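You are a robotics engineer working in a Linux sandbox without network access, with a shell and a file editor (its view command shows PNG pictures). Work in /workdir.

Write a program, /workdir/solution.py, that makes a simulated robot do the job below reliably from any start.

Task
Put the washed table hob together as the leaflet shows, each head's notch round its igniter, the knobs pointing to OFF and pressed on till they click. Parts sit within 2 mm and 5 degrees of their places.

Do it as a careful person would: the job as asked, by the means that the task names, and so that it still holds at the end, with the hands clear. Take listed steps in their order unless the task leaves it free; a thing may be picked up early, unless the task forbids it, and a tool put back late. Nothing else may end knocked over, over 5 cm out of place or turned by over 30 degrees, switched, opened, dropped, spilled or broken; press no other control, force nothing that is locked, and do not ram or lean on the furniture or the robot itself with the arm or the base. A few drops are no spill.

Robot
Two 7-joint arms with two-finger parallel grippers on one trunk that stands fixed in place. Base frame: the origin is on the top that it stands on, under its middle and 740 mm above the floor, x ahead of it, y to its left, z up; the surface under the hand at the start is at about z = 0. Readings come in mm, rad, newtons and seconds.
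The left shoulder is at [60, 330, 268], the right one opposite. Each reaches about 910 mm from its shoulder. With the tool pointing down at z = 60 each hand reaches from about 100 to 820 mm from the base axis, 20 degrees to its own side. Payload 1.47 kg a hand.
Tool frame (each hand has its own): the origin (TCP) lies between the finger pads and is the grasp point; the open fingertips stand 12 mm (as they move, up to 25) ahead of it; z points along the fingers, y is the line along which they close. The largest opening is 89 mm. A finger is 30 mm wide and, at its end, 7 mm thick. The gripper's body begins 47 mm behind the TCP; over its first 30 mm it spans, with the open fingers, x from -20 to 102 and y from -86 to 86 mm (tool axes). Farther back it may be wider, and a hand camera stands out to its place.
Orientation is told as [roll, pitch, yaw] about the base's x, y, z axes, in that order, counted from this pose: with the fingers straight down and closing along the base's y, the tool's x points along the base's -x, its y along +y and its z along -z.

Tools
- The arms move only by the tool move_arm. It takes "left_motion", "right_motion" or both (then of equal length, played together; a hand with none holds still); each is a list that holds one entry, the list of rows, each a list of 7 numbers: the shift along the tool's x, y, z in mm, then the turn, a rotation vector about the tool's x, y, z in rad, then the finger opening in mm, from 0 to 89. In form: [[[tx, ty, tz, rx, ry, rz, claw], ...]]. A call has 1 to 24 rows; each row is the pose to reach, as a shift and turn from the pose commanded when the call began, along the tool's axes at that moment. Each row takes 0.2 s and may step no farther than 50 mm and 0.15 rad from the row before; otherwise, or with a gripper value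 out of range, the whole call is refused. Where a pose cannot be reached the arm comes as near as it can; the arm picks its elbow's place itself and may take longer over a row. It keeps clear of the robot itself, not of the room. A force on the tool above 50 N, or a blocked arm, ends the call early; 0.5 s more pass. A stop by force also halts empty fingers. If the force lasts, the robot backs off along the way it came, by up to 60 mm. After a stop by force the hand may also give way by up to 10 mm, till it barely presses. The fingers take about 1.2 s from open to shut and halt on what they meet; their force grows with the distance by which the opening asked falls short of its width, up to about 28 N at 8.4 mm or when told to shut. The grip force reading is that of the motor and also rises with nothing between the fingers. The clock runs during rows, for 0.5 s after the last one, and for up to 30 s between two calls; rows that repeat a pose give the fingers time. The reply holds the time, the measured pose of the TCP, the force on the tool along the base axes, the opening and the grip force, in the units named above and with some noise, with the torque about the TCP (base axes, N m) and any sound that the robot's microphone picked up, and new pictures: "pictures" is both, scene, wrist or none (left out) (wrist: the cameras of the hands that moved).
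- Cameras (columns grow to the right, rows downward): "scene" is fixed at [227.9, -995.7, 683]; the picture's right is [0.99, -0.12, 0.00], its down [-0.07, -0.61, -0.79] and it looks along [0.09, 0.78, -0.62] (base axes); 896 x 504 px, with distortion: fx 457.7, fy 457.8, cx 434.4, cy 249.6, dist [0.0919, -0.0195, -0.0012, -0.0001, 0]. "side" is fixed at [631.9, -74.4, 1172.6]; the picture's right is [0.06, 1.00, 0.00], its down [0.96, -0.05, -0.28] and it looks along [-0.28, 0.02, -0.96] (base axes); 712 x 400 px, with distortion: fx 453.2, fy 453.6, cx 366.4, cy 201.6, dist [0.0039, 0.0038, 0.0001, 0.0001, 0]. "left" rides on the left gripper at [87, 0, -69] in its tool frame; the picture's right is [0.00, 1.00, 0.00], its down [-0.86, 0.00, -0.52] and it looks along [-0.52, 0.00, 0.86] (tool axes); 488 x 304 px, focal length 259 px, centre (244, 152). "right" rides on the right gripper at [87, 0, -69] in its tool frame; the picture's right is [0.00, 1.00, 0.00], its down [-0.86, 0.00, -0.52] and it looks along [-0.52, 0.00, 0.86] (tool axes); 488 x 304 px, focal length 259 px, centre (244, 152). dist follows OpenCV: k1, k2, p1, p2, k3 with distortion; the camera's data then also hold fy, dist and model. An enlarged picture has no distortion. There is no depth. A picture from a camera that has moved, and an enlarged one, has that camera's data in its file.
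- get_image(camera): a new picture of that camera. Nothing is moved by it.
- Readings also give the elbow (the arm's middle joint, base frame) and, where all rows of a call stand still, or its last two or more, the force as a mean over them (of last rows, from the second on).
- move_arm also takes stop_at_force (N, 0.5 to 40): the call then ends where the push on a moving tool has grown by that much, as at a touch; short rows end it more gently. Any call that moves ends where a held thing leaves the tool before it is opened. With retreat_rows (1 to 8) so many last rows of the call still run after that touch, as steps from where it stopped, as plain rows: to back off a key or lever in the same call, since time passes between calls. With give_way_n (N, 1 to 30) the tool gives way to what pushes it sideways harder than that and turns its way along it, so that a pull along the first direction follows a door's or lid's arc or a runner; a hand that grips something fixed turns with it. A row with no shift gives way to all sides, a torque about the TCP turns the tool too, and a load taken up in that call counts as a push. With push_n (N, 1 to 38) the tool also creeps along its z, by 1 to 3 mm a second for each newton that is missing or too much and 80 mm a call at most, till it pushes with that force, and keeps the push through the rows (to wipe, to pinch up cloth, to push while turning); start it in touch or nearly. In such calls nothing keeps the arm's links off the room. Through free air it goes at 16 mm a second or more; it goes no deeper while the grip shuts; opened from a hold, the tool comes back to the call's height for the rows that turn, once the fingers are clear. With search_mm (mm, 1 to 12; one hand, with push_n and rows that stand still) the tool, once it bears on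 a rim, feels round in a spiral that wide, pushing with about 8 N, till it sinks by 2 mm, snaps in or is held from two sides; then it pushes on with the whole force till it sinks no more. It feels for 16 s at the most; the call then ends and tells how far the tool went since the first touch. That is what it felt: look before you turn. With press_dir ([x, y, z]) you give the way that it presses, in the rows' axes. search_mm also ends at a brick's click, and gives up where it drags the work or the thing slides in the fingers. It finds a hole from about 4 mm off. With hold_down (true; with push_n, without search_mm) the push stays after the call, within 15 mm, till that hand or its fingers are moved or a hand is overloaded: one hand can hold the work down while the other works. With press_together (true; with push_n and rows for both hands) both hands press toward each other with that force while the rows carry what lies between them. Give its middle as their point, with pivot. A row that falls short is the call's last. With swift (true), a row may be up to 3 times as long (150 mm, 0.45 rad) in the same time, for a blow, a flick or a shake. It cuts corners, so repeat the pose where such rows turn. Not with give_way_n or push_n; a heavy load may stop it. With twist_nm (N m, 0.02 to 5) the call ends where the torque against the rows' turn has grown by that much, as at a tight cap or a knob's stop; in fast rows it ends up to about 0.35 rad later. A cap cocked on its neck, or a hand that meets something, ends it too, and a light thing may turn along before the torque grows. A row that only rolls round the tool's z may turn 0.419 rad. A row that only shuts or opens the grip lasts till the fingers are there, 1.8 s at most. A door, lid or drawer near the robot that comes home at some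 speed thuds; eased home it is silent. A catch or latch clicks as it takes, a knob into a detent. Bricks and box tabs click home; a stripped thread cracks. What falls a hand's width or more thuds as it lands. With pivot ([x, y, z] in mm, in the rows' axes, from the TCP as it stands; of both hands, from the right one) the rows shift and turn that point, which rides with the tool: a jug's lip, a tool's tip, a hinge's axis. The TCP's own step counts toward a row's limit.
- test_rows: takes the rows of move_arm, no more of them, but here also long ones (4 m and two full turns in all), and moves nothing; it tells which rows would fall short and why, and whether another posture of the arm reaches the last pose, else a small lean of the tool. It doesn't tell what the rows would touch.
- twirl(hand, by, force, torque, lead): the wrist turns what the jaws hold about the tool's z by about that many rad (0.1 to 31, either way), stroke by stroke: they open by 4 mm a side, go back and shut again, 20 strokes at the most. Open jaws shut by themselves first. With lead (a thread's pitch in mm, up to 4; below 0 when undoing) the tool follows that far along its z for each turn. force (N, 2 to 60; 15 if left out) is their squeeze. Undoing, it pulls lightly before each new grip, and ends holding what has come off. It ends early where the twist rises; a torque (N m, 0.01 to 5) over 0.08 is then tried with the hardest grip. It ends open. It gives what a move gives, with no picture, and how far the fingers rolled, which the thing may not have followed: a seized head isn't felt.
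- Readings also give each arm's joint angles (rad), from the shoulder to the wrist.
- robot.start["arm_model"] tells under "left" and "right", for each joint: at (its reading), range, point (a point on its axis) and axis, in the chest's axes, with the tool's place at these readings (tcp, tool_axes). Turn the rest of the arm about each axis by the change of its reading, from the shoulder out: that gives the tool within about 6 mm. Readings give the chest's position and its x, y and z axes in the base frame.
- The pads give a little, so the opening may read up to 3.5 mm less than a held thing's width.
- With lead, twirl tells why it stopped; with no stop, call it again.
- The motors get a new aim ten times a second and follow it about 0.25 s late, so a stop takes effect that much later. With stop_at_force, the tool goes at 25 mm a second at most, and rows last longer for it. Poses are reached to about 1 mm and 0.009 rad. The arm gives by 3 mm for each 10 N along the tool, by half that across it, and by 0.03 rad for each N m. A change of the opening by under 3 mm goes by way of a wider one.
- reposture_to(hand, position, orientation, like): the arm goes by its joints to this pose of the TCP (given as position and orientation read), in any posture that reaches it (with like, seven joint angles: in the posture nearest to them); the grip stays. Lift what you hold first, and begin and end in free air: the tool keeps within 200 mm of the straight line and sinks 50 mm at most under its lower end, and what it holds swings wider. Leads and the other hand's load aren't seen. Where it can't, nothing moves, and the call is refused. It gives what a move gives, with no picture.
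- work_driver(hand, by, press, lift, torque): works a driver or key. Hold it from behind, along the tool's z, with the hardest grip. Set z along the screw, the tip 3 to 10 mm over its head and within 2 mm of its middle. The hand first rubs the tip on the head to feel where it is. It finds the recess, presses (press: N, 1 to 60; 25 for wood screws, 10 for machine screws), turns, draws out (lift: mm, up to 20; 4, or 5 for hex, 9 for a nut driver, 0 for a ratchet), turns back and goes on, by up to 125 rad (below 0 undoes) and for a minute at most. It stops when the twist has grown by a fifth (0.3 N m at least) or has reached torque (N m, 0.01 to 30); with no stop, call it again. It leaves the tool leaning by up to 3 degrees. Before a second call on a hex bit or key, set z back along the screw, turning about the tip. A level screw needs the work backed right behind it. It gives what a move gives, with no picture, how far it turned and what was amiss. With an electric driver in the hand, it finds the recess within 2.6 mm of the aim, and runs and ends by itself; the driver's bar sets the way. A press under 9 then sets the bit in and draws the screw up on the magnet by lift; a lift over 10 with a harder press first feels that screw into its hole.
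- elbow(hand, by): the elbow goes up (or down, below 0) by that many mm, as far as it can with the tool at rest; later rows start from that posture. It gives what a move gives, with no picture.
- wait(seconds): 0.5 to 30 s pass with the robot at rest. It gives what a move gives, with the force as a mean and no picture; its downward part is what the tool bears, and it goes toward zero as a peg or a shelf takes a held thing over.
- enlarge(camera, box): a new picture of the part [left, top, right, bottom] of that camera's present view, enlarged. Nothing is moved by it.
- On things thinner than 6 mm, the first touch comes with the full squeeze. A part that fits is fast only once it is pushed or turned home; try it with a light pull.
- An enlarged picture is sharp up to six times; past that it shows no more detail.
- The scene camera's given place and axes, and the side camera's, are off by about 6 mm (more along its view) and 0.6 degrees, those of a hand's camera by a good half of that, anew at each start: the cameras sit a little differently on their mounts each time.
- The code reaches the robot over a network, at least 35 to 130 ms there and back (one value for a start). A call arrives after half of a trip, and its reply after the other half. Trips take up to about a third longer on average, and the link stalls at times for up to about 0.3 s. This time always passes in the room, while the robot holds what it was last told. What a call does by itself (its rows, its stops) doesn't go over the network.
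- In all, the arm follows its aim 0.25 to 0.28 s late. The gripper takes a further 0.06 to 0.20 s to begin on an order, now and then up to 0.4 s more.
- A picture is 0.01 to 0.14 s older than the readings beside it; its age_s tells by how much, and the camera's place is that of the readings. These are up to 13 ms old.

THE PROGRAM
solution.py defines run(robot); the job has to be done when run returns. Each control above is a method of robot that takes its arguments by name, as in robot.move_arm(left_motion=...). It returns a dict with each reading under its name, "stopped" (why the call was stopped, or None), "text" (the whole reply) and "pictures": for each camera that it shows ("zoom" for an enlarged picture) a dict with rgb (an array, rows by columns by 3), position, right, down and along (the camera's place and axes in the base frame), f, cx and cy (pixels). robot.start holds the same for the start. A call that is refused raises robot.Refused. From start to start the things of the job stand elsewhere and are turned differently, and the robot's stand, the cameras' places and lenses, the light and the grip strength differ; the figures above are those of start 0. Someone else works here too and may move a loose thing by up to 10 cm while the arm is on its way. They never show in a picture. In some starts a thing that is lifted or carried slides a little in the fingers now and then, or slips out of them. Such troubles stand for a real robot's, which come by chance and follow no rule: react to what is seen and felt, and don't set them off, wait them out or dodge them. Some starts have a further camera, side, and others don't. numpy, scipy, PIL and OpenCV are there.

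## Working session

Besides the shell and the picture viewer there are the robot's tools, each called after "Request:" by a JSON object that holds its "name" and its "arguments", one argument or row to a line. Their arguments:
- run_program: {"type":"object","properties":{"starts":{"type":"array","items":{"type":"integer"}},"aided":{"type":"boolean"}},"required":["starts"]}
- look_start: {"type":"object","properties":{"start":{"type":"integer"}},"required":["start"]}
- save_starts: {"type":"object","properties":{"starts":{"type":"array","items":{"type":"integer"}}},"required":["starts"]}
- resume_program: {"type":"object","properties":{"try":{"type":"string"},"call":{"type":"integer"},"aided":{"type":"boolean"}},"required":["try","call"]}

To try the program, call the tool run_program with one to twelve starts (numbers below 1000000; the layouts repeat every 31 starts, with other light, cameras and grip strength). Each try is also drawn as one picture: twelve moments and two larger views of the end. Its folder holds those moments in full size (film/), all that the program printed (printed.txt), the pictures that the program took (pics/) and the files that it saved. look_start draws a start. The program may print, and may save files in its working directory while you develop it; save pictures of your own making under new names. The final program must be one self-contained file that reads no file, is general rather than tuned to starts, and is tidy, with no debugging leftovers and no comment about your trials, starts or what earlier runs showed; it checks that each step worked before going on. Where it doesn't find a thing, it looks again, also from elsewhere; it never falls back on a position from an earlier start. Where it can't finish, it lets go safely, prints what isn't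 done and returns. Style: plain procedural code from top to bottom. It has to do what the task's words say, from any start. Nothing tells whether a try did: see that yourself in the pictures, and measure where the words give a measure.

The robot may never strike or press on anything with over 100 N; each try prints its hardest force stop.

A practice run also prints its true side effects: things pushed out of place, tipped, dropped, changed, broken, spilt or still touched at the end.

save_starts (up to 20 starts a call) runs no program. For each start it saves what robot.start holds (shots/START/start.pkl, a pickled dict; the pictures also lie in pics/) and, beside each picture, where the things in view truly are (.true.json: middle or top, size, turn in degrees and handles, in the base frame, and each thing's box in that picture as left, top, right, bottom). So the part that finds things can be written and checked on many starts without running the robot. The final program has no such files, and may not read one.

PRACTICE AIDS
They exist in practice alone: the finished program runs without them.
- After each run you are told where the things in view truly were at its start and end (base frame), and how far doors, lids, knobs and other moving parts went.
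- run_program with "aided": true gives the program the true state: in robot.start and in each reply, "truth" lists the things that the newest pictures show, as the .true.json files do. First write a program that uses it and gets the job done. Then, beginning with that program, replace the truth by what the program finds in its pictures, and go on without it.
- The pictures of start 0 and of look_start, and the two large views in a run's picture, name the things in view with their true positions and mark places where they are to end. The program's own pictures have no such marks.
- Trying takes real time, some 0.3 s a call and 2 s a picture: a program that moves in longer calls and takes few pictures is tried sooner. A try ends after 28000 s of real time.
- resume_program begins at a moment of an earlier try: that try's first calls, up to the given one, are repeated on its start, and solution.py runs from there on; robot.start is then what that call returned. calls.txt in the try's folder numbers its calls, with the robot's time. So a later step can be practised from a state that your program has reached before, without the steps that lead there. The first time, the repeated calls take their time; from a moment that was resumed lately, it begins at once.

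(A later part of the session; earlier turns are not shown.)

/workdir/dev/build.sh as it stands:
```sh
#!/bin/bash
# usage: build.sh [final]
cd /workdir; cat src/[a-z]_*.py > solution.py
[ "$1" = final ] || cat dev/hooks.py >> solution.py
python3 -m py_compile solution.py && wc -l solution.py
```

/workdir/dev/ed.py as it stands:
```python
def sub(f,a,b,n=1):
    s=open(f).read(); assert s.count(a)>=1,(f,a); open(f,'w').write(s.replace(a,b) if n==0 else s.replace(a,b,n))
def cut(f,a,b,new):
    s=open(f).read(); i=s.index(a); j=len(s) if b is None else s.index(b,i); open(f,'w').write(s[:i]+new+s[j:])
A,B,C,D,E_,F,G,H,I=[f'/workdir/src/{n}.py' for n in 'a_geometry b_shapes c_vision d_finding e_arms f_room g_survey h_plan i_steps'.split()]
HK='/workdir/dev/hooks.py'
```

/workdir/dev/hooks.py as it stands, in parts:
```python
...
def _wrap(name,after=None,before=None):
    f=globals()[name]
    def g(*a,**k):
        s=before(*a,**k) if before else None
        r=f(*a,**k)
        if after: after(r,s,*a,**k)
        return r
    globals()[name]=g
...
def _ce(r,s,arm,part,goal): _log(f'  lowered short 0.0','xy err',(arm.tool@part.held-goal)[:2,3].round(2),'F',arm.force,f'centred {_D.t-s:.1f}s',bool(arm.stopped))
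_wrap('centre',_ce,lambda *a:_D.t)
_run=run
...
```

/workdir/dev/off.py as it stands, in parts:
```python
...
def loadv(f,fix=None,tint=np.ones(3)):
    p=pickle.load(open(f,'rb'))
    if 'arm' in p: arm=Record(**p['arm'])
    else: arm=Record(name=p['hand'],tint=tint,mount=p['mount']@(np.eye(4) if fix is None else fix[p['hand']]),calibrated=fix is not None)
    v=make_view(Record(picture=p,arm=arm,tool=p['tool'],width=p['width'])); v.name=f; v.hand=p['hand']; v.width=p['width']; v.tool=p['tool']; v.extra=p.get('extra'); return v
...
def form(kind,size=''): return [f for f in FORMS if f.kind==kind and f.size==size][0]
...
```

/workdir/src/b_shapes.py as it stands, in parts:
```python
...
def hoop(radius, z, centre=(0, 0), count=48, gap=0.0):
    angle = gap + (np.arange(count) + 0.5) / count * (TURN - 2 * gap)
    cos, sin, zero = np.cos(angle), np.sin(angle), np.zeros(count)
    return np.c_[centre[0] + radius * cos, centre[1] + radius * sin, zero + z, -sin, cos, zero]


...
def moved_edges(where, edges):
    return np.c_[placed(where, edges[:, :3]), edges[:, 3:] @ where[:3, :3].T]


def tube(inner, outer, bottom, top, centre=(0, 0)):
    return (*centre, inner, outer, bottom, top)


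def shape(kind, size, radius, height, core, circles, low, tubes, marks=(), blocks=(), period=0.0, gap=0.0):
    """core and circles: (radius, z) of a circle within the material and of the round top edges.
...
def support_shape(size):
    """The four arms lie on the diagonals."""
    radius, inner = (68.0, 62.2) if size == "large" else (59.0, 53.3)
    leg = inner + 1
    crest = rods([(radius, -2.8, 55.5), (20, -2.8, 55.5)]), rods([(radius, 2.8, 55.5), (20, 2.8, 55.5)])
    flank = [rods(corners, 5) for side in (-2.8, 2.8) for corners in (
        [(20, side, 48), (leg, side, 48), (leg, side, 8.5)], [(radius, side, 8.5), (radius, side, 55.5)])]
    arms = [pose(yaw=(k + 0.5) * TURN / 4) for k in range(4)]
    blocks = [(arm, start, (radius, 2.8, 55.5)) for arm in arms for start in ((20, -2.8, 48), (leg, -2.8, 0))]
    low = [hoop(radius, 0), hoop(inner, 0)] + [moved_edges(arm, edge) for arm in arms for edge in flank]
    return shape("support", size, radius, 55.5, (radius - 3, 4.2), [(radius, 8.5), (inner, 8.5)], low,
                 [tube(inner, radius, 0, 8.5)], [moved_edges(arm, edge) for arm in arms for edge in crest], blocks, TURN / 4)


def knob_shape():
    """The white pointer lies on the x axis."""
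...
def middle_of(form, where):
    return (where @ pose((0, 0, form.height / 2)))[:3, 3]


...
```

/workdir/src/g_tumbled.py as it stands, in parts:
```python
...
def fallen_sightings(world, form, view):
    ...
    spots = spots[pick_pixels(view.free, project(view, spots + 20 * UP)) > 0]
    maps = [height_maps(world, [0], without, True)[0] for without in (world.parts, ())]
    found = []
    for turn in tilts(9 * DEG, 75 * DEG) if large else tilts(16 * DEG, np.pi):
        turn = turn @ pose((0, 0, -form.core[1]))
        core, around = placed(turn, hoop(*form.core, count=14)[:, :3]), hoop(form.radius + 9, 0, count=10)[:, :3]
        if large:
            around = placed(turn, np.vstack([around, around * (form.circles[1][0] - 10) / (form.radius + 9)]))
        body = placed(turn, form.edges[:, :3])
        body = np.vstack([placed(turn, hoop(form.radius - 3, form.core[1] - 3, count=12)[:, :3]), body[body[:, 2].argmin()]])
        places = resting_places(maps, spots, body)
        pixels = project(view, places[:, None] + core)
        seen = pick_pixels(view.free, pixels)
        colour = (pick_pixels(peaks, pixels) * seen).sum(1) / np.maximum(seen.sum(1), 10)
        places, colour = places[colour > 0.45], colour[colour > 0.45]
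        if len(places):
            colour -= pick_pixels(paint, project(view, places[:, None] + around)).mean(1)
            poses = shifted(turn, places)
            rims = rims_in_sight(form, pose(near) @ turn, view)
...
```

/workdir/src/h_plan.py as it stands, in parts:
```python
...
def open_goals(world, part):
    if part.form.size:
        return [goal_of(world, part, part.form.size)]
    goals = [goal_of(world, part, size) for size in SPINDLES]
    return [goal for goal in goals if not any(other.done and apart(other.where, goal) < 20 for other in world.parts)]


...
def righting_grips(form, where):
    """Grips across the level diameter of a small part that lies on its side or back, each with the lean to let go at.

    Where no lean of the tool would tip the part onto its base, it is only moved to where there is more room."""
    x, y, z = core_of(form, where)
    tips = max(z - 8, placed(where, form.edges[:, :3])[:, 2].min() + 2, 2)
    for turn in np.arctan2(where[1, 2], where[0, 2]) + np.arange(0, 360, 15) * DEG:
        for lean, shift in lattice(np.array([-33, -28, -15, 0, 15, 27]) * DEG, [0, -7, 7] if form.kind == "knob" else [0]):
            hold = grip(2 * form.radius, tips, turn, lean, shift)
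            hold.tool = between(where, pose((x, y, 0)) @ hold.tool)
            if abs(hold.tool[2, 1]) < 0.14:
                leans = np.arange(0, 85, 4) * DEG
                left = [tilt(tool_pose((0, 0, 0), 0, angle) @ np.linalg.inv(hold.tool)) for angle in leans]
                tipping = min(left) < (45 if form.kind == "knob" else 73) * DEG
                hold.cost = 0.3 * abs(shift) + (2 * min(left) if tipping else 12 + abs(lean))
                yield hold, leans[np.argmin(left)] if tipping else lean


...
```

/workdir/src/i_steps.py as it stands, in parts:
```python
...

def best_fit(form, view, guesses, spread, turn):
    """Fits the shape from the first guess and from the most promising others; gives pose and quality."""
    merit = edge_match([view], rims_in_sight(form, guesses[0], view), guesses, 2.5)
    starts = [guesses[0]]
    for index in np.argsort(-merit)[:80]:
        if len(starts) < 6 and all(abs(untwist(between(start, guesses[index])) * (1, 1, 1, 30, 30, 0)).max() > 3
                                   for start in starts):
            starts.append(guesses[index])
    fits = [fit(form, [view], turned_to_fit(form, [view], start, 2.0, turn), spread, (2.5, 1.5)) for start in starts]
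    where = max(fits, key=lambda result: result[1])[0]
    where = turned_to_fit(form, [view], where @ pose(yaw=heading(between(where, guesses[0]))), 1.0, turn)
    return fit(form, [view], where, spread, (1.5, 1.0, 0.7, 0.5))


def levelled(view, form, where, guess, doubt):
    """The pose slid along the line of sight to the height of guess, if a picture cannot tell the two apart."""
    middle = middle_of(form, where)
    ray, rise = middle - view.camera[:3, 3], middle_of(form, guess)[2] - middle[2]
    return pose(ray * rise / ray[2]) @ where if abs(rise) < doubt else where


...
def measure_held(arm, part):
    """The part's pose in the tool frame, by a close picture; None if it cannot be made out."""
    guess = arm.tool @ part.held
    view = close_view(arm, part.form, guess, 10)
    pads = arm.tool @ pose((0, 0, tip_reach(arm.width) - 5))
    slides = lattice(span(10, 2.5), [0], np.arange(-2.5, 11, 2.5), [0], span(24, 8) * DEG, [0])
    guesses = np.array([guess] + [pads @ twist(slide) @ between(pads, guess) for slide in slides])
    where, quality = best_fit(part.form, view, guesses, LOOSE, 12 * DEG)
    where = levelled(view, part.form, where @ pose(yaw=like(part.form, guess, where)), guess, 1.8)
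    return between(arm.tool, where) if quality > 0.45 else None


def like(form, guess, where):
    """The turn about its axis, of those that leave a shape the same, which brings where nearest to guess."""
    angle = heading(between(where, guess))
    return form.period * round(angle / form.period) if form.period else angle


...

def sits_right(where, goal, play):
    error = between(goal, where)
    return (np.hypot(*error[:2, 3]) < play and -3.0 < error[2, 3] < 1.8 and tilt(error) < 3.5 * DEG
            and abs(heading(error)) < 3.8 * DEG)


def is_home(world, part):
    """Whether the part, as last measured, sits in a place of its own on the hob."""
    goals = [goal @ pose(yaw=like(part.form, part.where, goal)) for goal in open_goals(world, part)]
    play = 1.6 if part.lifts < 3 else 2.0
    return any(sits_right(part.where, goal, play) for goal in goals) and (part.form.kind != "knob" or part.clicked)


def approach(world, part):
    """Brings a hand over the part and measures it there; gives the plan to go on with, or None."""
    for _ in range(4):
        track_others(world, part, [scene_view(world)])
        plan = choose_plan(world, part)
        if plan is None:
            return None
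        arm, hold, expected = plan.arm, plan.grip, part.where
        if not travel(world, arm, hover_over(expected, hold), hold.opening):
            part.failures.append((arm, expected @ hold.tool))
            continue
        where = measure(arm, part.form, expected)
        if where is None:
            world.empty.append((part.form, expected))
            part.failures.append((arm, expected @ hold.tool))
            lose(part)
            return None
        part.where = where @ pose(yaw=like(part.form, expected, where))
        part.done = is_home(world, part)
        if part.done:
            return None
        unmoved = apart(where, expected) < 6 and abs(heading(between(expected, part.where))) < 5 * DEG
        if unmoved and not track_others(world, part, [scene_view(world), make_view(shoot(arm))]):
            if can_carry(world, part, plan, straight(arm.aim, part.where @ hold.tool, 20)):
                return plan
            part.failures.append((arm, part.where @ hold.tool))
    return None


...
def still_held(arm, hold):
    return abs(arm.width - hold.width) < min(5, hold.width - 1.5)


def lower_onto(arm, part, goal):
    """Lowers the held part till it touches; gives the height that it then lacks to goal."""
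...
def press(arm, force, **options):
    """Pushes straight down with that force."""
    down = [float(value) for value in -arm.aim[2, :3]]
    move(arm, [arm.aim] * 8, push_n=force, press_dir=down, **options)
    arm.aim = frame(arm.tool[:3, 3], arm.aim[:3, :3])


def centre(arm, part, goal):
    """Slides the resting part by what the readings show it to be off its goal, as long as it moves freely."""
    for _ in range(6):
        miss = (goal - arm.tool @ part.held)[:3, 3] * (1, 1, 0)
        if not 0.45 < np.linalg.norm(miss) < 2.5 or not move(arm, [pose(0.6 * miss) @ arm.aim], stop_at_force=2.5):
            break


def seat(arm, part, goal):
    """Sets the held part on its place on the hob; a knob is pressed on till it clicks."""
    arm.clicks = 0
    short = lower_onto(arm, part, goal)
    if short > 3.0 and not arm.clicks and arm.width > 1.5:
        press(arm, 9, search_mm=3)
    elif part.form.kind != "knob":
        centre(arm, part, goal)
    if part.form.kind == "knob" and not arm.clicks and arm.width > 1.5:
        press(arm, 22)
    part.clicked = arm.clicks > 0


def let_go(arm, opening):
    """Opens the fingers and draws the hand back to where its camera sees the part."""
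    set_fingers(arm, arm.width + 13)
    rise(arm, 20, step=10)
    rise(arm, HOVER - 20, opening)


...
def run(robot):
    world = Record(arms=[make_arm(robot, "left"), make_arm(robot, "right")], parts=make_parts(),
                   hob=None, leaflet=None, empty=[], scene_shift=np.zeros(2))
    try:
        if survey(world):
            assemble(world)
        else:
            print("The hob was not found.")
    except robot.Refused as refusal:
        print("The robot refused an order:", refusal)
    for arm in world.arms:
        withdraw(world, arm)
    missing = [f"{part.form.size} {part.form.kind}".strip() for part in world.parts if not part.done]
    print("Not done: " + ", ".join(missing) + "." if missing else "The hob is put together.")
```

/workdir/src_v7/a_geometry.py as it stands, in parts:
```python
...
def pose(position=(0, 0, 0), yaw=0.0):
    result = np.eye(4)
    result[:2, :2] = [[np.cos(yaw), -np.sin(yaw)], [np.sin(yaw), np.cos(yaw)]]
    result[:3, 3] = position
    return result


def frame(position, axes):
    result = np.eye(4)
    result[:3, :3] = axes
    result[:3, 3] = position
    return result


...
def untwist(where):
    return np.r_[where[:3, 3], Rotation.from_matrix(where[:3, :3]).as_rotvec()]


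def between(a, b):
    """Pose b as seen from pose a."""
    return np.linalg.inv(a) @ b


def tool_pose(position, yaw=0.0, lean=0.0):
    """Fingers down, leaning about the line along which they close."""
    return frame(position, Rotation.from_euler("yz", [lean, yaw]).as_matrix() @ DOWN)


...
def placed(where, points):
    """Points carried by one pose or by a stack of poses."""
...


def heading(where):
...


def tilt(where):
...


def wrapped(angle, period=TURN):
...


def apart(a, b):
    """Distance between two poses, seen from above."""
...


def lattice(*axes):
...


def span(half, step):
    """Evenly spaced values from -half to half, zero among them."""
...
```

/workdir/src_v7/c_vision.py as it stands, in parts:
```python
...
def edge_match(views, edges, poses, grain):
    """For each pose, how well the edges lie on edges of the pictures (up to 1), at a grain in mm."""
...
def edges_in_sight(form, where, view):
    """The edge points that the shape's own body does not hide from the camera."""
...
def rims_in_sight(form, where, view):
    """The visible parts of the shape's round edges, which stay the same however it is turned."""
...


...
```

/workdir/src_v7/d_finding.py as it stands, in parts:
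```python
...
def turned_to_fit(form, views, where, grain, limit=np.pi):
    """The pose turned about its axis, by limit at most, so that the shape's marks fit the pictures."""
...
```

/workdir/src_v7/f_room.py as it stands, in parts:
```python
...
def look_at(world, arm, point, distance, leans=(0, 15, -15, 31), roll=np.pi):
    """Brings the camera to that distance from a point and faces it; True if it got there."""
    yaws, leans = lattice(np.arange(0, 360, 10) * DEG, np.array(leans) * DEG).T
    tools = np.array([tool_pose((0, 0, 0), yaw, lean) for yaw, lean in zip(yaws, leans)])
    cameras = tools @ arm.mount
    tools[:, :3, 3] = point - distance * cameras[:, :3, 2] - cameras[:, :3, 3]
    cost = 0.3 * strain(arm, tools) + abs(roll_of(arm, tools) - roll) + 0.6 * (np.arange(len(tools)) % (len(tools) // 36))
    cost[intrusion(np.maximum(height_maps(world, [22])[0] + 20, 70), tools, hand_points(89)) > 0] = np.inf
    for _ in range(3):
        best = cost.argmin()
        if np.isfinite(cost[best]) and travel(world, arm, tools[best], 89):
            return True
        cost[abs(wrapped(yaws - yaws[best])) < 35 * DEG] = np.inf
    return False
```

```bash
cd /workdir; python3 - <<'E'
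exec(open('/workdir/dev/ed.py').read())
cut(I,'def best_fit(','def levelled(','''def best_fit(form, view, guesses, spread, turn):
    """Fits the shape from the first guess and from the most promising others; gives pose and quality.

    turn is how far the shape may be turned about its axis from the first guess."""
    first = guesses[0]
    edges = edges_in_sight(form, first, view) if turn < np.pi else rims_in_sight(form, first, view)
    merit = edge_match([view], edges, guesses, 2.5) - 0.4 * np.arccos(np.clip(guesses[:, :3, 2] @ first[:3, 2], -1, 1))
    starts = [first]
    for guess in guesses[np.argsort(-merit)[:80]]:
        differences = [abs(untwist(between(start, guess)) * (1, 1, 1, 30, 30, 0)).max() for start in starts]
        if len(starts) < 8 and min(differences) > 3:
            starts.append(guess)
    starts = [turned_to_fit(form, [view], start, 2.0, turn) for start in starts]
    where = max((fit(form, [view], start, spread, (2.5, 1.5, 0.8)) for start in starts), key=lambda pair: pair[1])[0]
    where = turned_to_fit(form, [view], where @ pose(yaw=heading(between(where, first))), 1.0, turn)
    return fit(form, [view], where, spread, (1.5, 1.0, 0.7, 0.5))


''')
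sub(I,'lattice(span(10, 2.5), [0], np.arange(-2.5, 11, 2.5), [0], span(24, 8) * DEG, [0])','lattice(span(10, 2), [0], np.arange(-2, 17, 2), [0], span(24, 4) * DEG, [0])')
sub(I,'if quality > 0.45 else None','if quality > 0.48 else None')
sub(I,'''    play = 1.6 if part.lifts < 3 else 2.0
''','''    play = min(2.0, (1.0 if part.form.kind in ("cap", "support") else 1.4) + 0.2 * part.lifts)
''')
cut(I,'def seat(arm','def let_go','''def seat(arm, part, goal, hold):
    """Sets the held part on its place on the hob; a knob is pressed on till it clicks."""
    arm.clicks = 0
    short = lower_onto(arm, part, goal)
    if short > 3.0 and not arm.clicks and still_held(arm, hold):
        press(arm, 9, search_mm=3)
    if part.form.kind != "knob" and still_held(arm, hold):
        centre(arm, part, goal)
    elif not arm.clicks and still_held(arm, hold):
        press(arm, 22)
    part.clicked = arm.clicks > 0


''')
sub(I,'seat(arm, part, goal)\n','seat(arm, part, goal, hold)\n')
E
dev/build.sh; cd dev; cat > t_refit.py <<'E'
from t_kn import *
import re
R={}
for d in sorted(glob.glob('/workdir/runs/029*'))[::2]:
    for tag,f in re.findall(r'(held|seated|standing) (s\d+.pkl)',open(d+'/log.txt').read()):
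        v=loadv(d+'/'+f); x=v.extra; F=form(x['kind'],x['size']); guess=x['guess']; got=[]
        close_view=lambda *a:v
        _bf=best_fit
        def spy(*a): got.append(_bf(*a)); return got[-1]
        G=globals(); import off
        off.close_view=close_view; off.best_fit=spy
        arm=Record(tool=v.tool,width=v.width)
        r=off.measure_held(arm,Record(form=F,held=between(v.tool,guess))) if tag=='held' else getattr(off,'measure_'+tag)(arm,F,guess)
        off.best_fit=_bf; w,q=got[0]; e=np.linalg.norm(middle_of(F,w)-middle_of(F,x['fit'])); a=wrapped(heading(between(w,x['fit'])),F.period)/DEG if F.period else 0
        R.setdefault((tag,F.kind),[]).append((q-x['q'],e))
        if (r is None)==x['ok'] or e>1.2 or abs(a)>1.5: print(d[-3:],f,tag,F.kind,x['ok'],r is not None,f"q{x['q']:.2f}->{q:.2f} d{e:.1f} a{a:.1f}")
for k,v in R.items(): print(k,len(v),np.mean(v,0).round(2))
E
timeout 570 python3 t_refit.py
```

```text
2039 solution.py
200 s061.pkl standing cap False False q0.00->0.00 d27.8 a0.0
202 s071.pkl seated cap True True q0.81->0.88 d1.4 a0.0
202 s091.pkl held knob False True q0.44->0.68 d1.3 a-2.2
202 s092.pkl held knob True True q0.48->0.72 d8.4 a0.2
202 s094.pkl seated knob True True q0.54->0.77 d3.1 a0.0
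204 s062.pkl seated ring True True q0.58->0.85 d6.5 a0.0
204 s063.pkl seated ring True True q0.93->0.66 d4.0 a0.0
204 s085.pkl held knob True True q0.61->0.69 d2.7 a-0.2
206 s045.pkl standing head False False q0.01->0.02 d0.2 a2.0
206 s070.pkl seated cap True True q0.88->0.87 d1.5 a0.0
206 s077.pkl held support True True q0.60->0.76 d1.6 a-2.5
206 s078.pkl seated support True True q0.53->0.73 d2.0 a0.9
208 s068.pkl seated cap True True q0.76->0.82 d1.6 a0.0
208 s087.pkl held knob True True q0.59->0.82 d1.6 a0.0
('standing', 'dish') 15 [-0.    0.02]
('held', 'dish') 12 [0.01 0.04]
('seated', 'dish') 13 [-0.    0.03]
('standing', 'head') 19 [-0.    0.02]
('held', 'head') 14 [0.01 0.02]
('seated', 'head') 12 [-0.    0.04]
('standing', 'ring') 12 [-0.    0.01]
('held', 'ring') 13 [0.   0.07]
('seated', 'ring') 14 [0.   0.94]
('standing', 'cap') 14 [-0.    1.99]
('held', 'cap') 12 [0.03 0.22]
('seated', 'cap') 12 [0.01 0.42]
('standing', 'support') 12 [-0.    0.01]
('held', 'support') 13 [0.01 0.15]
('seated', 'support') 15 [0.02 0.2 ]
('standing', 'knob') 14 [0.02 0.01]
('held', 'knob') 15 [0.06 0.96]
('seated', 'knob') 16 [0.01 0.3 ]
```

```bash
cd /workdir; dev/build.sh final; python3 - <<'E'
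import ast,re
s=open('/workdir/solution.py').read(); t=ast.parse(s)
for i,l in enumerate(s.split('\n'),1):
    if len(l)>120: print(i,len(l),l)
top=[n.name for n in t.body if isinstance(n,ast.FunctionDef)]+[x.id for n in t.body if isinstance(n,ast.Assign) for x in n.targets]
for n in top:
    if len(re.findall(r'\b'+n+r'\b',s))<2: print('unused',n)
for f in ast.walk(t):
    if isinstance(f,ast.FunctionDef):
        st={n.id for n in ast.walk(f) if isinstance(n,ast.Name) and isinstance(n.ctx,ast.Store)}|{a.arg for a in f.args.args}
        ld={n.id for n in ast.walk(f) if isinstance(n,ast.Name) and isinstance(n.ctx,ast.Load)}
        if st-ld-{'_'}: print('unused local',f.name,st-ld-{'_'})
        if st&set(top): print('shadow',f.name,st&set(top))
import builtins
alln={n.id for n in ast.walk(t) if isinstance(n,ast.Name) and isinstance(n.ctx,ast.Store)}|{a.arg for f in ast.walk(t) if isinstance(f,ast.arguments) for a in f.args+([f.vararg] if f.vararg else [])+([f.kwarg] if f.kwarg else [])}|{f.name for f in ast.walk(t) if isinstance(f,ast.FunctionDef)}|set(dir(builtins))|{'np','cv2','Record','Rotation','least_squares','map_coordinates','refusal'}
print('undefined',{n.id for n in ast.walk(t) if isinstance(n,ast.Name)}-alln)
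E
tail -c 60 src/h_plan.py | od -c | tail -4; cat solution.py | awk 'BEGIN{b=0} /^$/{b++; if(b>2) print "blank run at " NR; next} {b=0}'
```

```text
1914 solution.py
175 129                  [hoop(radius, 0), hoop(hole, 1), hoop(hole + 1, 0)], [tube(hole, radius, 1, 11), tube(hole + 1, radius, 0, 12)])
196 125                  [tube(inner, radius, 0, 8.5)], [moved_edges(arm, edge) for arm in arms for edge in crest], blocks, TURN / 4)
217 124                  [hoop(radius, 7.85), hoop(radius, 0), igniter], [tube(11, radius, 0, 7.85), tube(12.5, radius - 2, 0, 10)])
228 123         tubes += [tube(-1, 2.9, 64, 76.5, SPINDLES[size]), tube(-1, 1.5, 70, 79.5, where[:2, 3] + (0, 4.42 - seat.radius))]
264 131     return frame(picture["position"], Rotation.from_matrix(np.c_[picture["right"], picture["down"], picture["along"]]).as_matrix())
770 127         cv2.fillPoly(heights, [np.rint((corners - MAP_CORNER) / CELL).astype(np.int32) for corners in outlines], float(height))
785 123     camera = [lattice([58, 80, 105], span(30, 30), [-43]), lattice([112], span(18, 18), [-86]), lattice([85], [0], [-108])]
954 122     cost = 0.3 * strain(arm, tools) + abs(roll_of(arm, tools) - roll) + 0.6 * (np.arange(len(tools)) % (len(tools) // 36))
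1030 123             and not any(part.done and part.form is one.form and apart(one.where, part.where) < 25 for part in world.parts)]
1093 121     """The view with the edges of all known things masked out, and the kind's colour where they do not account for it."""
1142 125         body = np.vstack([placed(turn, hoop(form.radius - 3, form.core[1] - 3, count=12)[:, :3]), body[body[:, 2].argmin()]])
1154 122             found += [Record(form=form, where=poses[k], merit=merit[k]) for k in np.argsort(-merit)[:4] if merit[k] > 0.8]
1224 123         return np.concatenate([map_coordinates(gap, at.T[::-1], order=1, mode="nearest") for gap, at in zip(gaps, pixels)])
1267 129             if len(views) < 2 and any(look_at(world, arm, middle, distance, (15, 0, 31), roll * DEG) for distance in (190, 240)):
1287 131     for arm, roll, leans in ((near, 180, (31, 15, 0)), (near, 90, (15, 31, 0)), (near, 270, (15, 31, 0)), (far, 180, (15, 31, 0))):
1373 121         if part is not target and not part.done and part.where is not None and part.form.height > 20 and part.alarms < 2:
1514 123         for lean, shift in lattice(np.array([-33, -28, -15, 0, 15, 27]) * DEG, [0, -7, 7] if form.kind == "knob" else [0]):
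1868 131                 part.done = where is not None and sits_right(where, part.where @ pose(yaw=like(part.form, where, part.where)), 1.5)
1874 122     return [Record(form=form, where=None, held=None, done=False, clicked=False, fell=False, lifts=0, attempts=0, alarms=0,
unused run
shadow hoop {'centre'}
shadow tube {'centre'}
shadow hob_shape {'seat'}
shadow find_hob {'seat'}
shadow calibrate {'seat'}
shadow levelled {'rise'}
undefined set()
0000020                       r   e   f   u   s   e   d   .   a   p   p
0000040   e   n   d   (   p   l   a   n   )  \n                   r   e
0000060   t   u   r   n       N   o   n   e  \n  \n  \n
0000074
```

```bash
cd /workdir; python3 - <<'E'
exec(open('/workdir/dev/ed.py').read()); T='/workdir/src/g_tumbled.py'
sub(B,'''[hoop(radius, 0), hoop(hole, 1), hoop(hole + 1, 0)], [tube(hole''','''[hoop(radius, 0), hoop(hole, 1), hoop(hole + 1, 0)],
                 [tube(hole''')
sub(B,'''    return shape("support", size, radius, 55.5, (radius - 3, 4.2), [(radius, 8.5), (inner, 8.5)], low,
                 [tube(inner, radius, 0, 8.5)], [moved_edges(arm, edge) for arm in arms for edge in crest], blocks, TURN / 4)''',
'''    marks = [moved_edges(arm, edge) for arm in arms for edge in crest]
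    return shape("support", size, radius, 55.5, (radius - 3, 4.2), [(radius, 8.5), (inner, 8.5)], low,
                 [tube(inner, radius, 0, 8.5)], marks, blocks, TURN / 4)''')
sub(B,'''[hoop(radius, 7.85), hoop(radius, 0), igniter], [tube(11''','''[hoop(radius, 7.85), hoop(radius, 0), igniter],
                 [tube(11''')
sub(B,'''        tubes += [tube(-1, 2.9, 64, 76.5, SPINDLES[size]), tube(-1, 1.5, 70, 79.5, where[:2, 3] + (0, 4.42 - seat.radius))]''',
'''        igniter = where[:2, 3] + (0, 4.42 - seat.radius)
        tubes += [tube(-1, 2.9, 64, 76.5, SPINDLES[size]), tube(-1, 1.5, 70, 79.5, igniter)]''')
sub(C,'''    return frame(picture["position"], Rotation.from_matrix(np.c_[picture["right"], picture["down"], picture["along"]]).as_matrix())''',
'''    axes = np.c_[picture["right"], picture["down"], picture["along"]]
    return frame(picture["position"], Rotation.from_matrix(axes).as_matrix())''')
sub(F,'''        cv2.fillPoly(heights, [np.rint((corners - MAP_CORNER) / CELL).astype(np.int32) for corners in outlines], float(height))''',
'''        cells = [np.rint((corners - MAP_CORNER) / CELL).astype(np.int32) for corners in outlines]
        cv2.fillPoly(heights, cells, float(height))''')
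sub(F,'''lattice([112], span(18, 18), [-86]), lattice([85], [0], [-108])]''','''lattice([112], span(18, 18), [-86]), [(85, 0, -108)]]''')
sub(F,'''    yaws, leans = lattice(np.arange(0, 360, 10) * DEG, np.array(leans) * DEG).T
    tools = np.array([tool_pose((0, 0, 0), yaw, lean) for yaw, lean in zip(yaws, leans)])''','''    yaws, ranks = lattice(np.arange(0, 360, 10) * DEG, np.arange(len(leans))).T
    tools = np.array([tool_pose((0, 0, 0), yaw, leans[int(rank)] * DEG) for yaw, rank in zip(yaws, ranks)])''')
sub(F,'0.6 * (np.arange(len(tools)) % (len(tools) // 36))','0.6 * ranks')
sub(F,'''    """Brings the camera to that distance from a point and faces it; True if it got there."""''','''    """Brings the camera to that distance from a point and faces it; True if it got there.

    leans are the tool's, in degrees, the preferred one first."""''')
sub(G,'''            and not any(part.done and part.form is one.form and apart(one.where, part.where) < 25 for part in world.parts)]''',
'''            and not any(part.done and part.form is one.form and apart(one.where, part.where) < 25
                        for part in world.parts)]''')
sub(T,'''"""The view with the edges of all known things masked out, and the kind's colour where they do not account for it."""''',
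'''"""The view with the edges of all known things masked, and the kind's colour where they do not account for it."""''')
sub(T,'''        body = placed(turn, form.edges[:, :3])
        body = np.vstack([placed(turn, hoop(form.radius - 3, form.core[1] - 3, count=12)[:, :3]), body[body[:, 2].argmin()]])
''','''        lowest = min(placed(turn, form.edges[:, :3]), key=lambda point: point[2])
        body = np.vstack([placed(turn, hoop(form.radius - 3, form.core[1] - 3, count=12)[:, :3]), lowest])
''')
sub(T,'''            found += [Record(form=form, where=poses[k], merit=merit[k]) for k in np.argsort(-merit)[:4] if merit[k] > 0.8]''',
'''            found += [Record(form=form, where=poses[k], merit=merit[k])
                      for k in np.argsort(-merit)[:4] if merit[k] > 0.8]''')
sub(T,'''        return np.concatenate([map_coordinates(gap, at.T[::-1], order=1, mode="nearest") for gap, at in zip(gaps, pixels)])''',
'''        return np.concatenate([map_coordinates(gap, at.T[::-1], order=1, mode="nearest")
                               for gap, at in zip(gaps, pixels)])''')
sub(T,'''            if len(views) < 2 and any(look_at(world, arm, middle, distance, (15, 0, 31), roll * DEG) for distance in (190, 240)):''',
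'''            if len(views) < 2 and any(look_at(world, arm, middle, distance, (15, 0, 31), roll * DEG)
                                      for distance in (190, 240)):''')
sub(T,'''    for arm, roll, leans in ((near, 180, (31, 15, 0)), (near, 90, (15, 31, 0)), (near, 270, (15, 31, 0)), (far, 180, (15, 31, 0))):''',
'''    steep, aslant = (31, 15, 0), (15, 31, 0)
    for arm, roll, leans in ((near, 180, steep), (near, 90, aslant), (near, 270, aslant), (far, 180, aslant)):''')
sub(T,'''        if part is not target and not part.done and part.where is not None and part.form.height > 20 and part.alarms < 2:''',
'''        waiting = part is not target and not part.done and part.where is not None
        if waiting and part.form.height > 20 and part.alarms < 2:''')
sub(H,'''        for lean, shift in lattice(np.array([-33, -28, -15, 0, 15, 27]) * DEG, [0, -7, 7] if form.kind == "knob" else [0]):''',
'''        for lean, shift in lattice(np.array([-33, -28, -15, 0, 15, 27]) * DEG, shifts):''')
sub(H,'''    tips = max(z - 8, placed(where, form.edges[:, :3])[:, 2].min() + 2, 2)
''','''    tips = max(z - 8, placed(where, form.edges[:, :3])[:, 2].min() + 2, 2)
    shifts = (0, -7, 7) if form.kind == "knob" else (0,)
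''')
sub(I,'''                part.done = where is not None and sits_right(where, part.where @ pose(yaw=like(part.form, where, part.where)), 1.5)''',
'''                part.done = where is not None and sits_right(where, part.where, 1.5)''')
sub(I,'''    return [Record(form=form, where=None, held=None, done=False, clicked=False, fell=False, lifts=0, attempts=0, alarms=0,
                   failures=[], stuck=[], last_seen=pose((300, 0, 0))) for form in forms + [knob_shape()] * 2]''',
'''    return [Record(form=form, where=None, held=None, origin=None, last_seen=pose((300, 0, 0)), done=False,
                   clicked=False, adrift=False, fell=False, lifts=0, attempts=0, alarms=0, failures=[], stuck=[])
            for form in forms + [knob_shape()] * 2]''')
sub(I,'hob=None, leaflet=None, empty=[]','hob=None, leaflet=None, table=None, empty=[]')
sub(I,'def centre(arm','def slide_home(arm'); sub(I,'        centre(arm, part, goal)','        slide_home(arm, part, goal)')
sub(HK,"_wrap('centre'","_wrap('slide_home'")
sub(I,'def seat(arm','def fit_on(arm'); sub(I,'        seat(arm, part, goal, hold)','        fit_on(arm, part, goal, hold)')
sub(I,'''    ray, rise = middle - view.camera[:3, 3], middle_of(form, guess)[2] - middle[2]
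    return pose(ray * rise / ray[2]) @ where if abs(rise) < doubt else where''','''    ray, lack = middle - view.camera[:3, 3], middle_of(form, guess)[2] - middle[2]
    return pose(ray * lack / ray[2]) @ where if abs(lack) < doubt else where''')
E
dev/build.sh final; awk 'length>120' solution.py; dev/build.sh; sed -n '/^def measure_seated/,/^def measure(/p' src/i_steps.py
```

```text
1930 solution.py
2055 solution.py
def measure_seated(arm, form, goal):
    """The pose of a part that was set down at goal, by a close picture; None if it isn't there or leans much."""
    view = close_view(arm, form, goal, 14)
    shifts = lattice(span(6, 2), span(6, 2), [0, 3, 6, 9], span(8, 8) * DEG, span(8, 8) * DEG, [0])
    where, quality = best_fit(form, view, np.array([goal] + [goal @ twist(shift) for shift in shifts]), LOOSE, np.pi)
    where = where @ pose(yaw=like(form, goal, where))
    if tilt(goal) < 1 * DEG and tilt(where) < 3.5 * DEG and abs(where[2, 3] - goal[2, 3]) < 4.5:
        x, y, _ = middle_of(form, levelled(view, form, where, goal, 5))
        where = fit(form, [view], pose((x, y, goal[2, 3]), heading(where)), FLAT, (1.0, 0.7, 0.5))[0]
    return where if convincing(view, form, where, quality) and tilt(where) < LEANING else None


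def measure(arm, form, guess):
```

```bash
cd /workdir; python3 - <<'E'
exec(open('/workdir/dev/ed.py').read())
cut(I,'def sits_right(','def approach(','''def sits_right(form, where, goal, play):
    error = between(goal @ pose(yaw=like(form, where, goal)), where)
    return (np.hypot(*error[:2, 3]) < play and -3.0 < error[2, 3] < 1.8 and tilt(error) < 3.5 * DEG
            and abs(heading(error)) < 3.8 * DEG)


def is_home(world, part):
    """Whether the part, as last measured, sits in a place of its own on the hob.

    Caps and supports have the most play on their seats, so they are held to a closer limit."""
    play = min(2.0, (1.0 if part.form.kind in ("cap", "support") else 1.4) + 0.2 * part.lifts)
    return (any(sits_right(part.form, part.where, goal, play) for goal in open_goals(world, part))
            and (part.form.kind != "knob" or part.clicked))


''')
sub(I,'sits_right(where, part.where, 1.5)','sits_right(part.form, where, part.where, 1.5)')
E
dev/build.sh; rm -rf src_v8; cp -r src src_v8
```

```text
2057 solution.py
```

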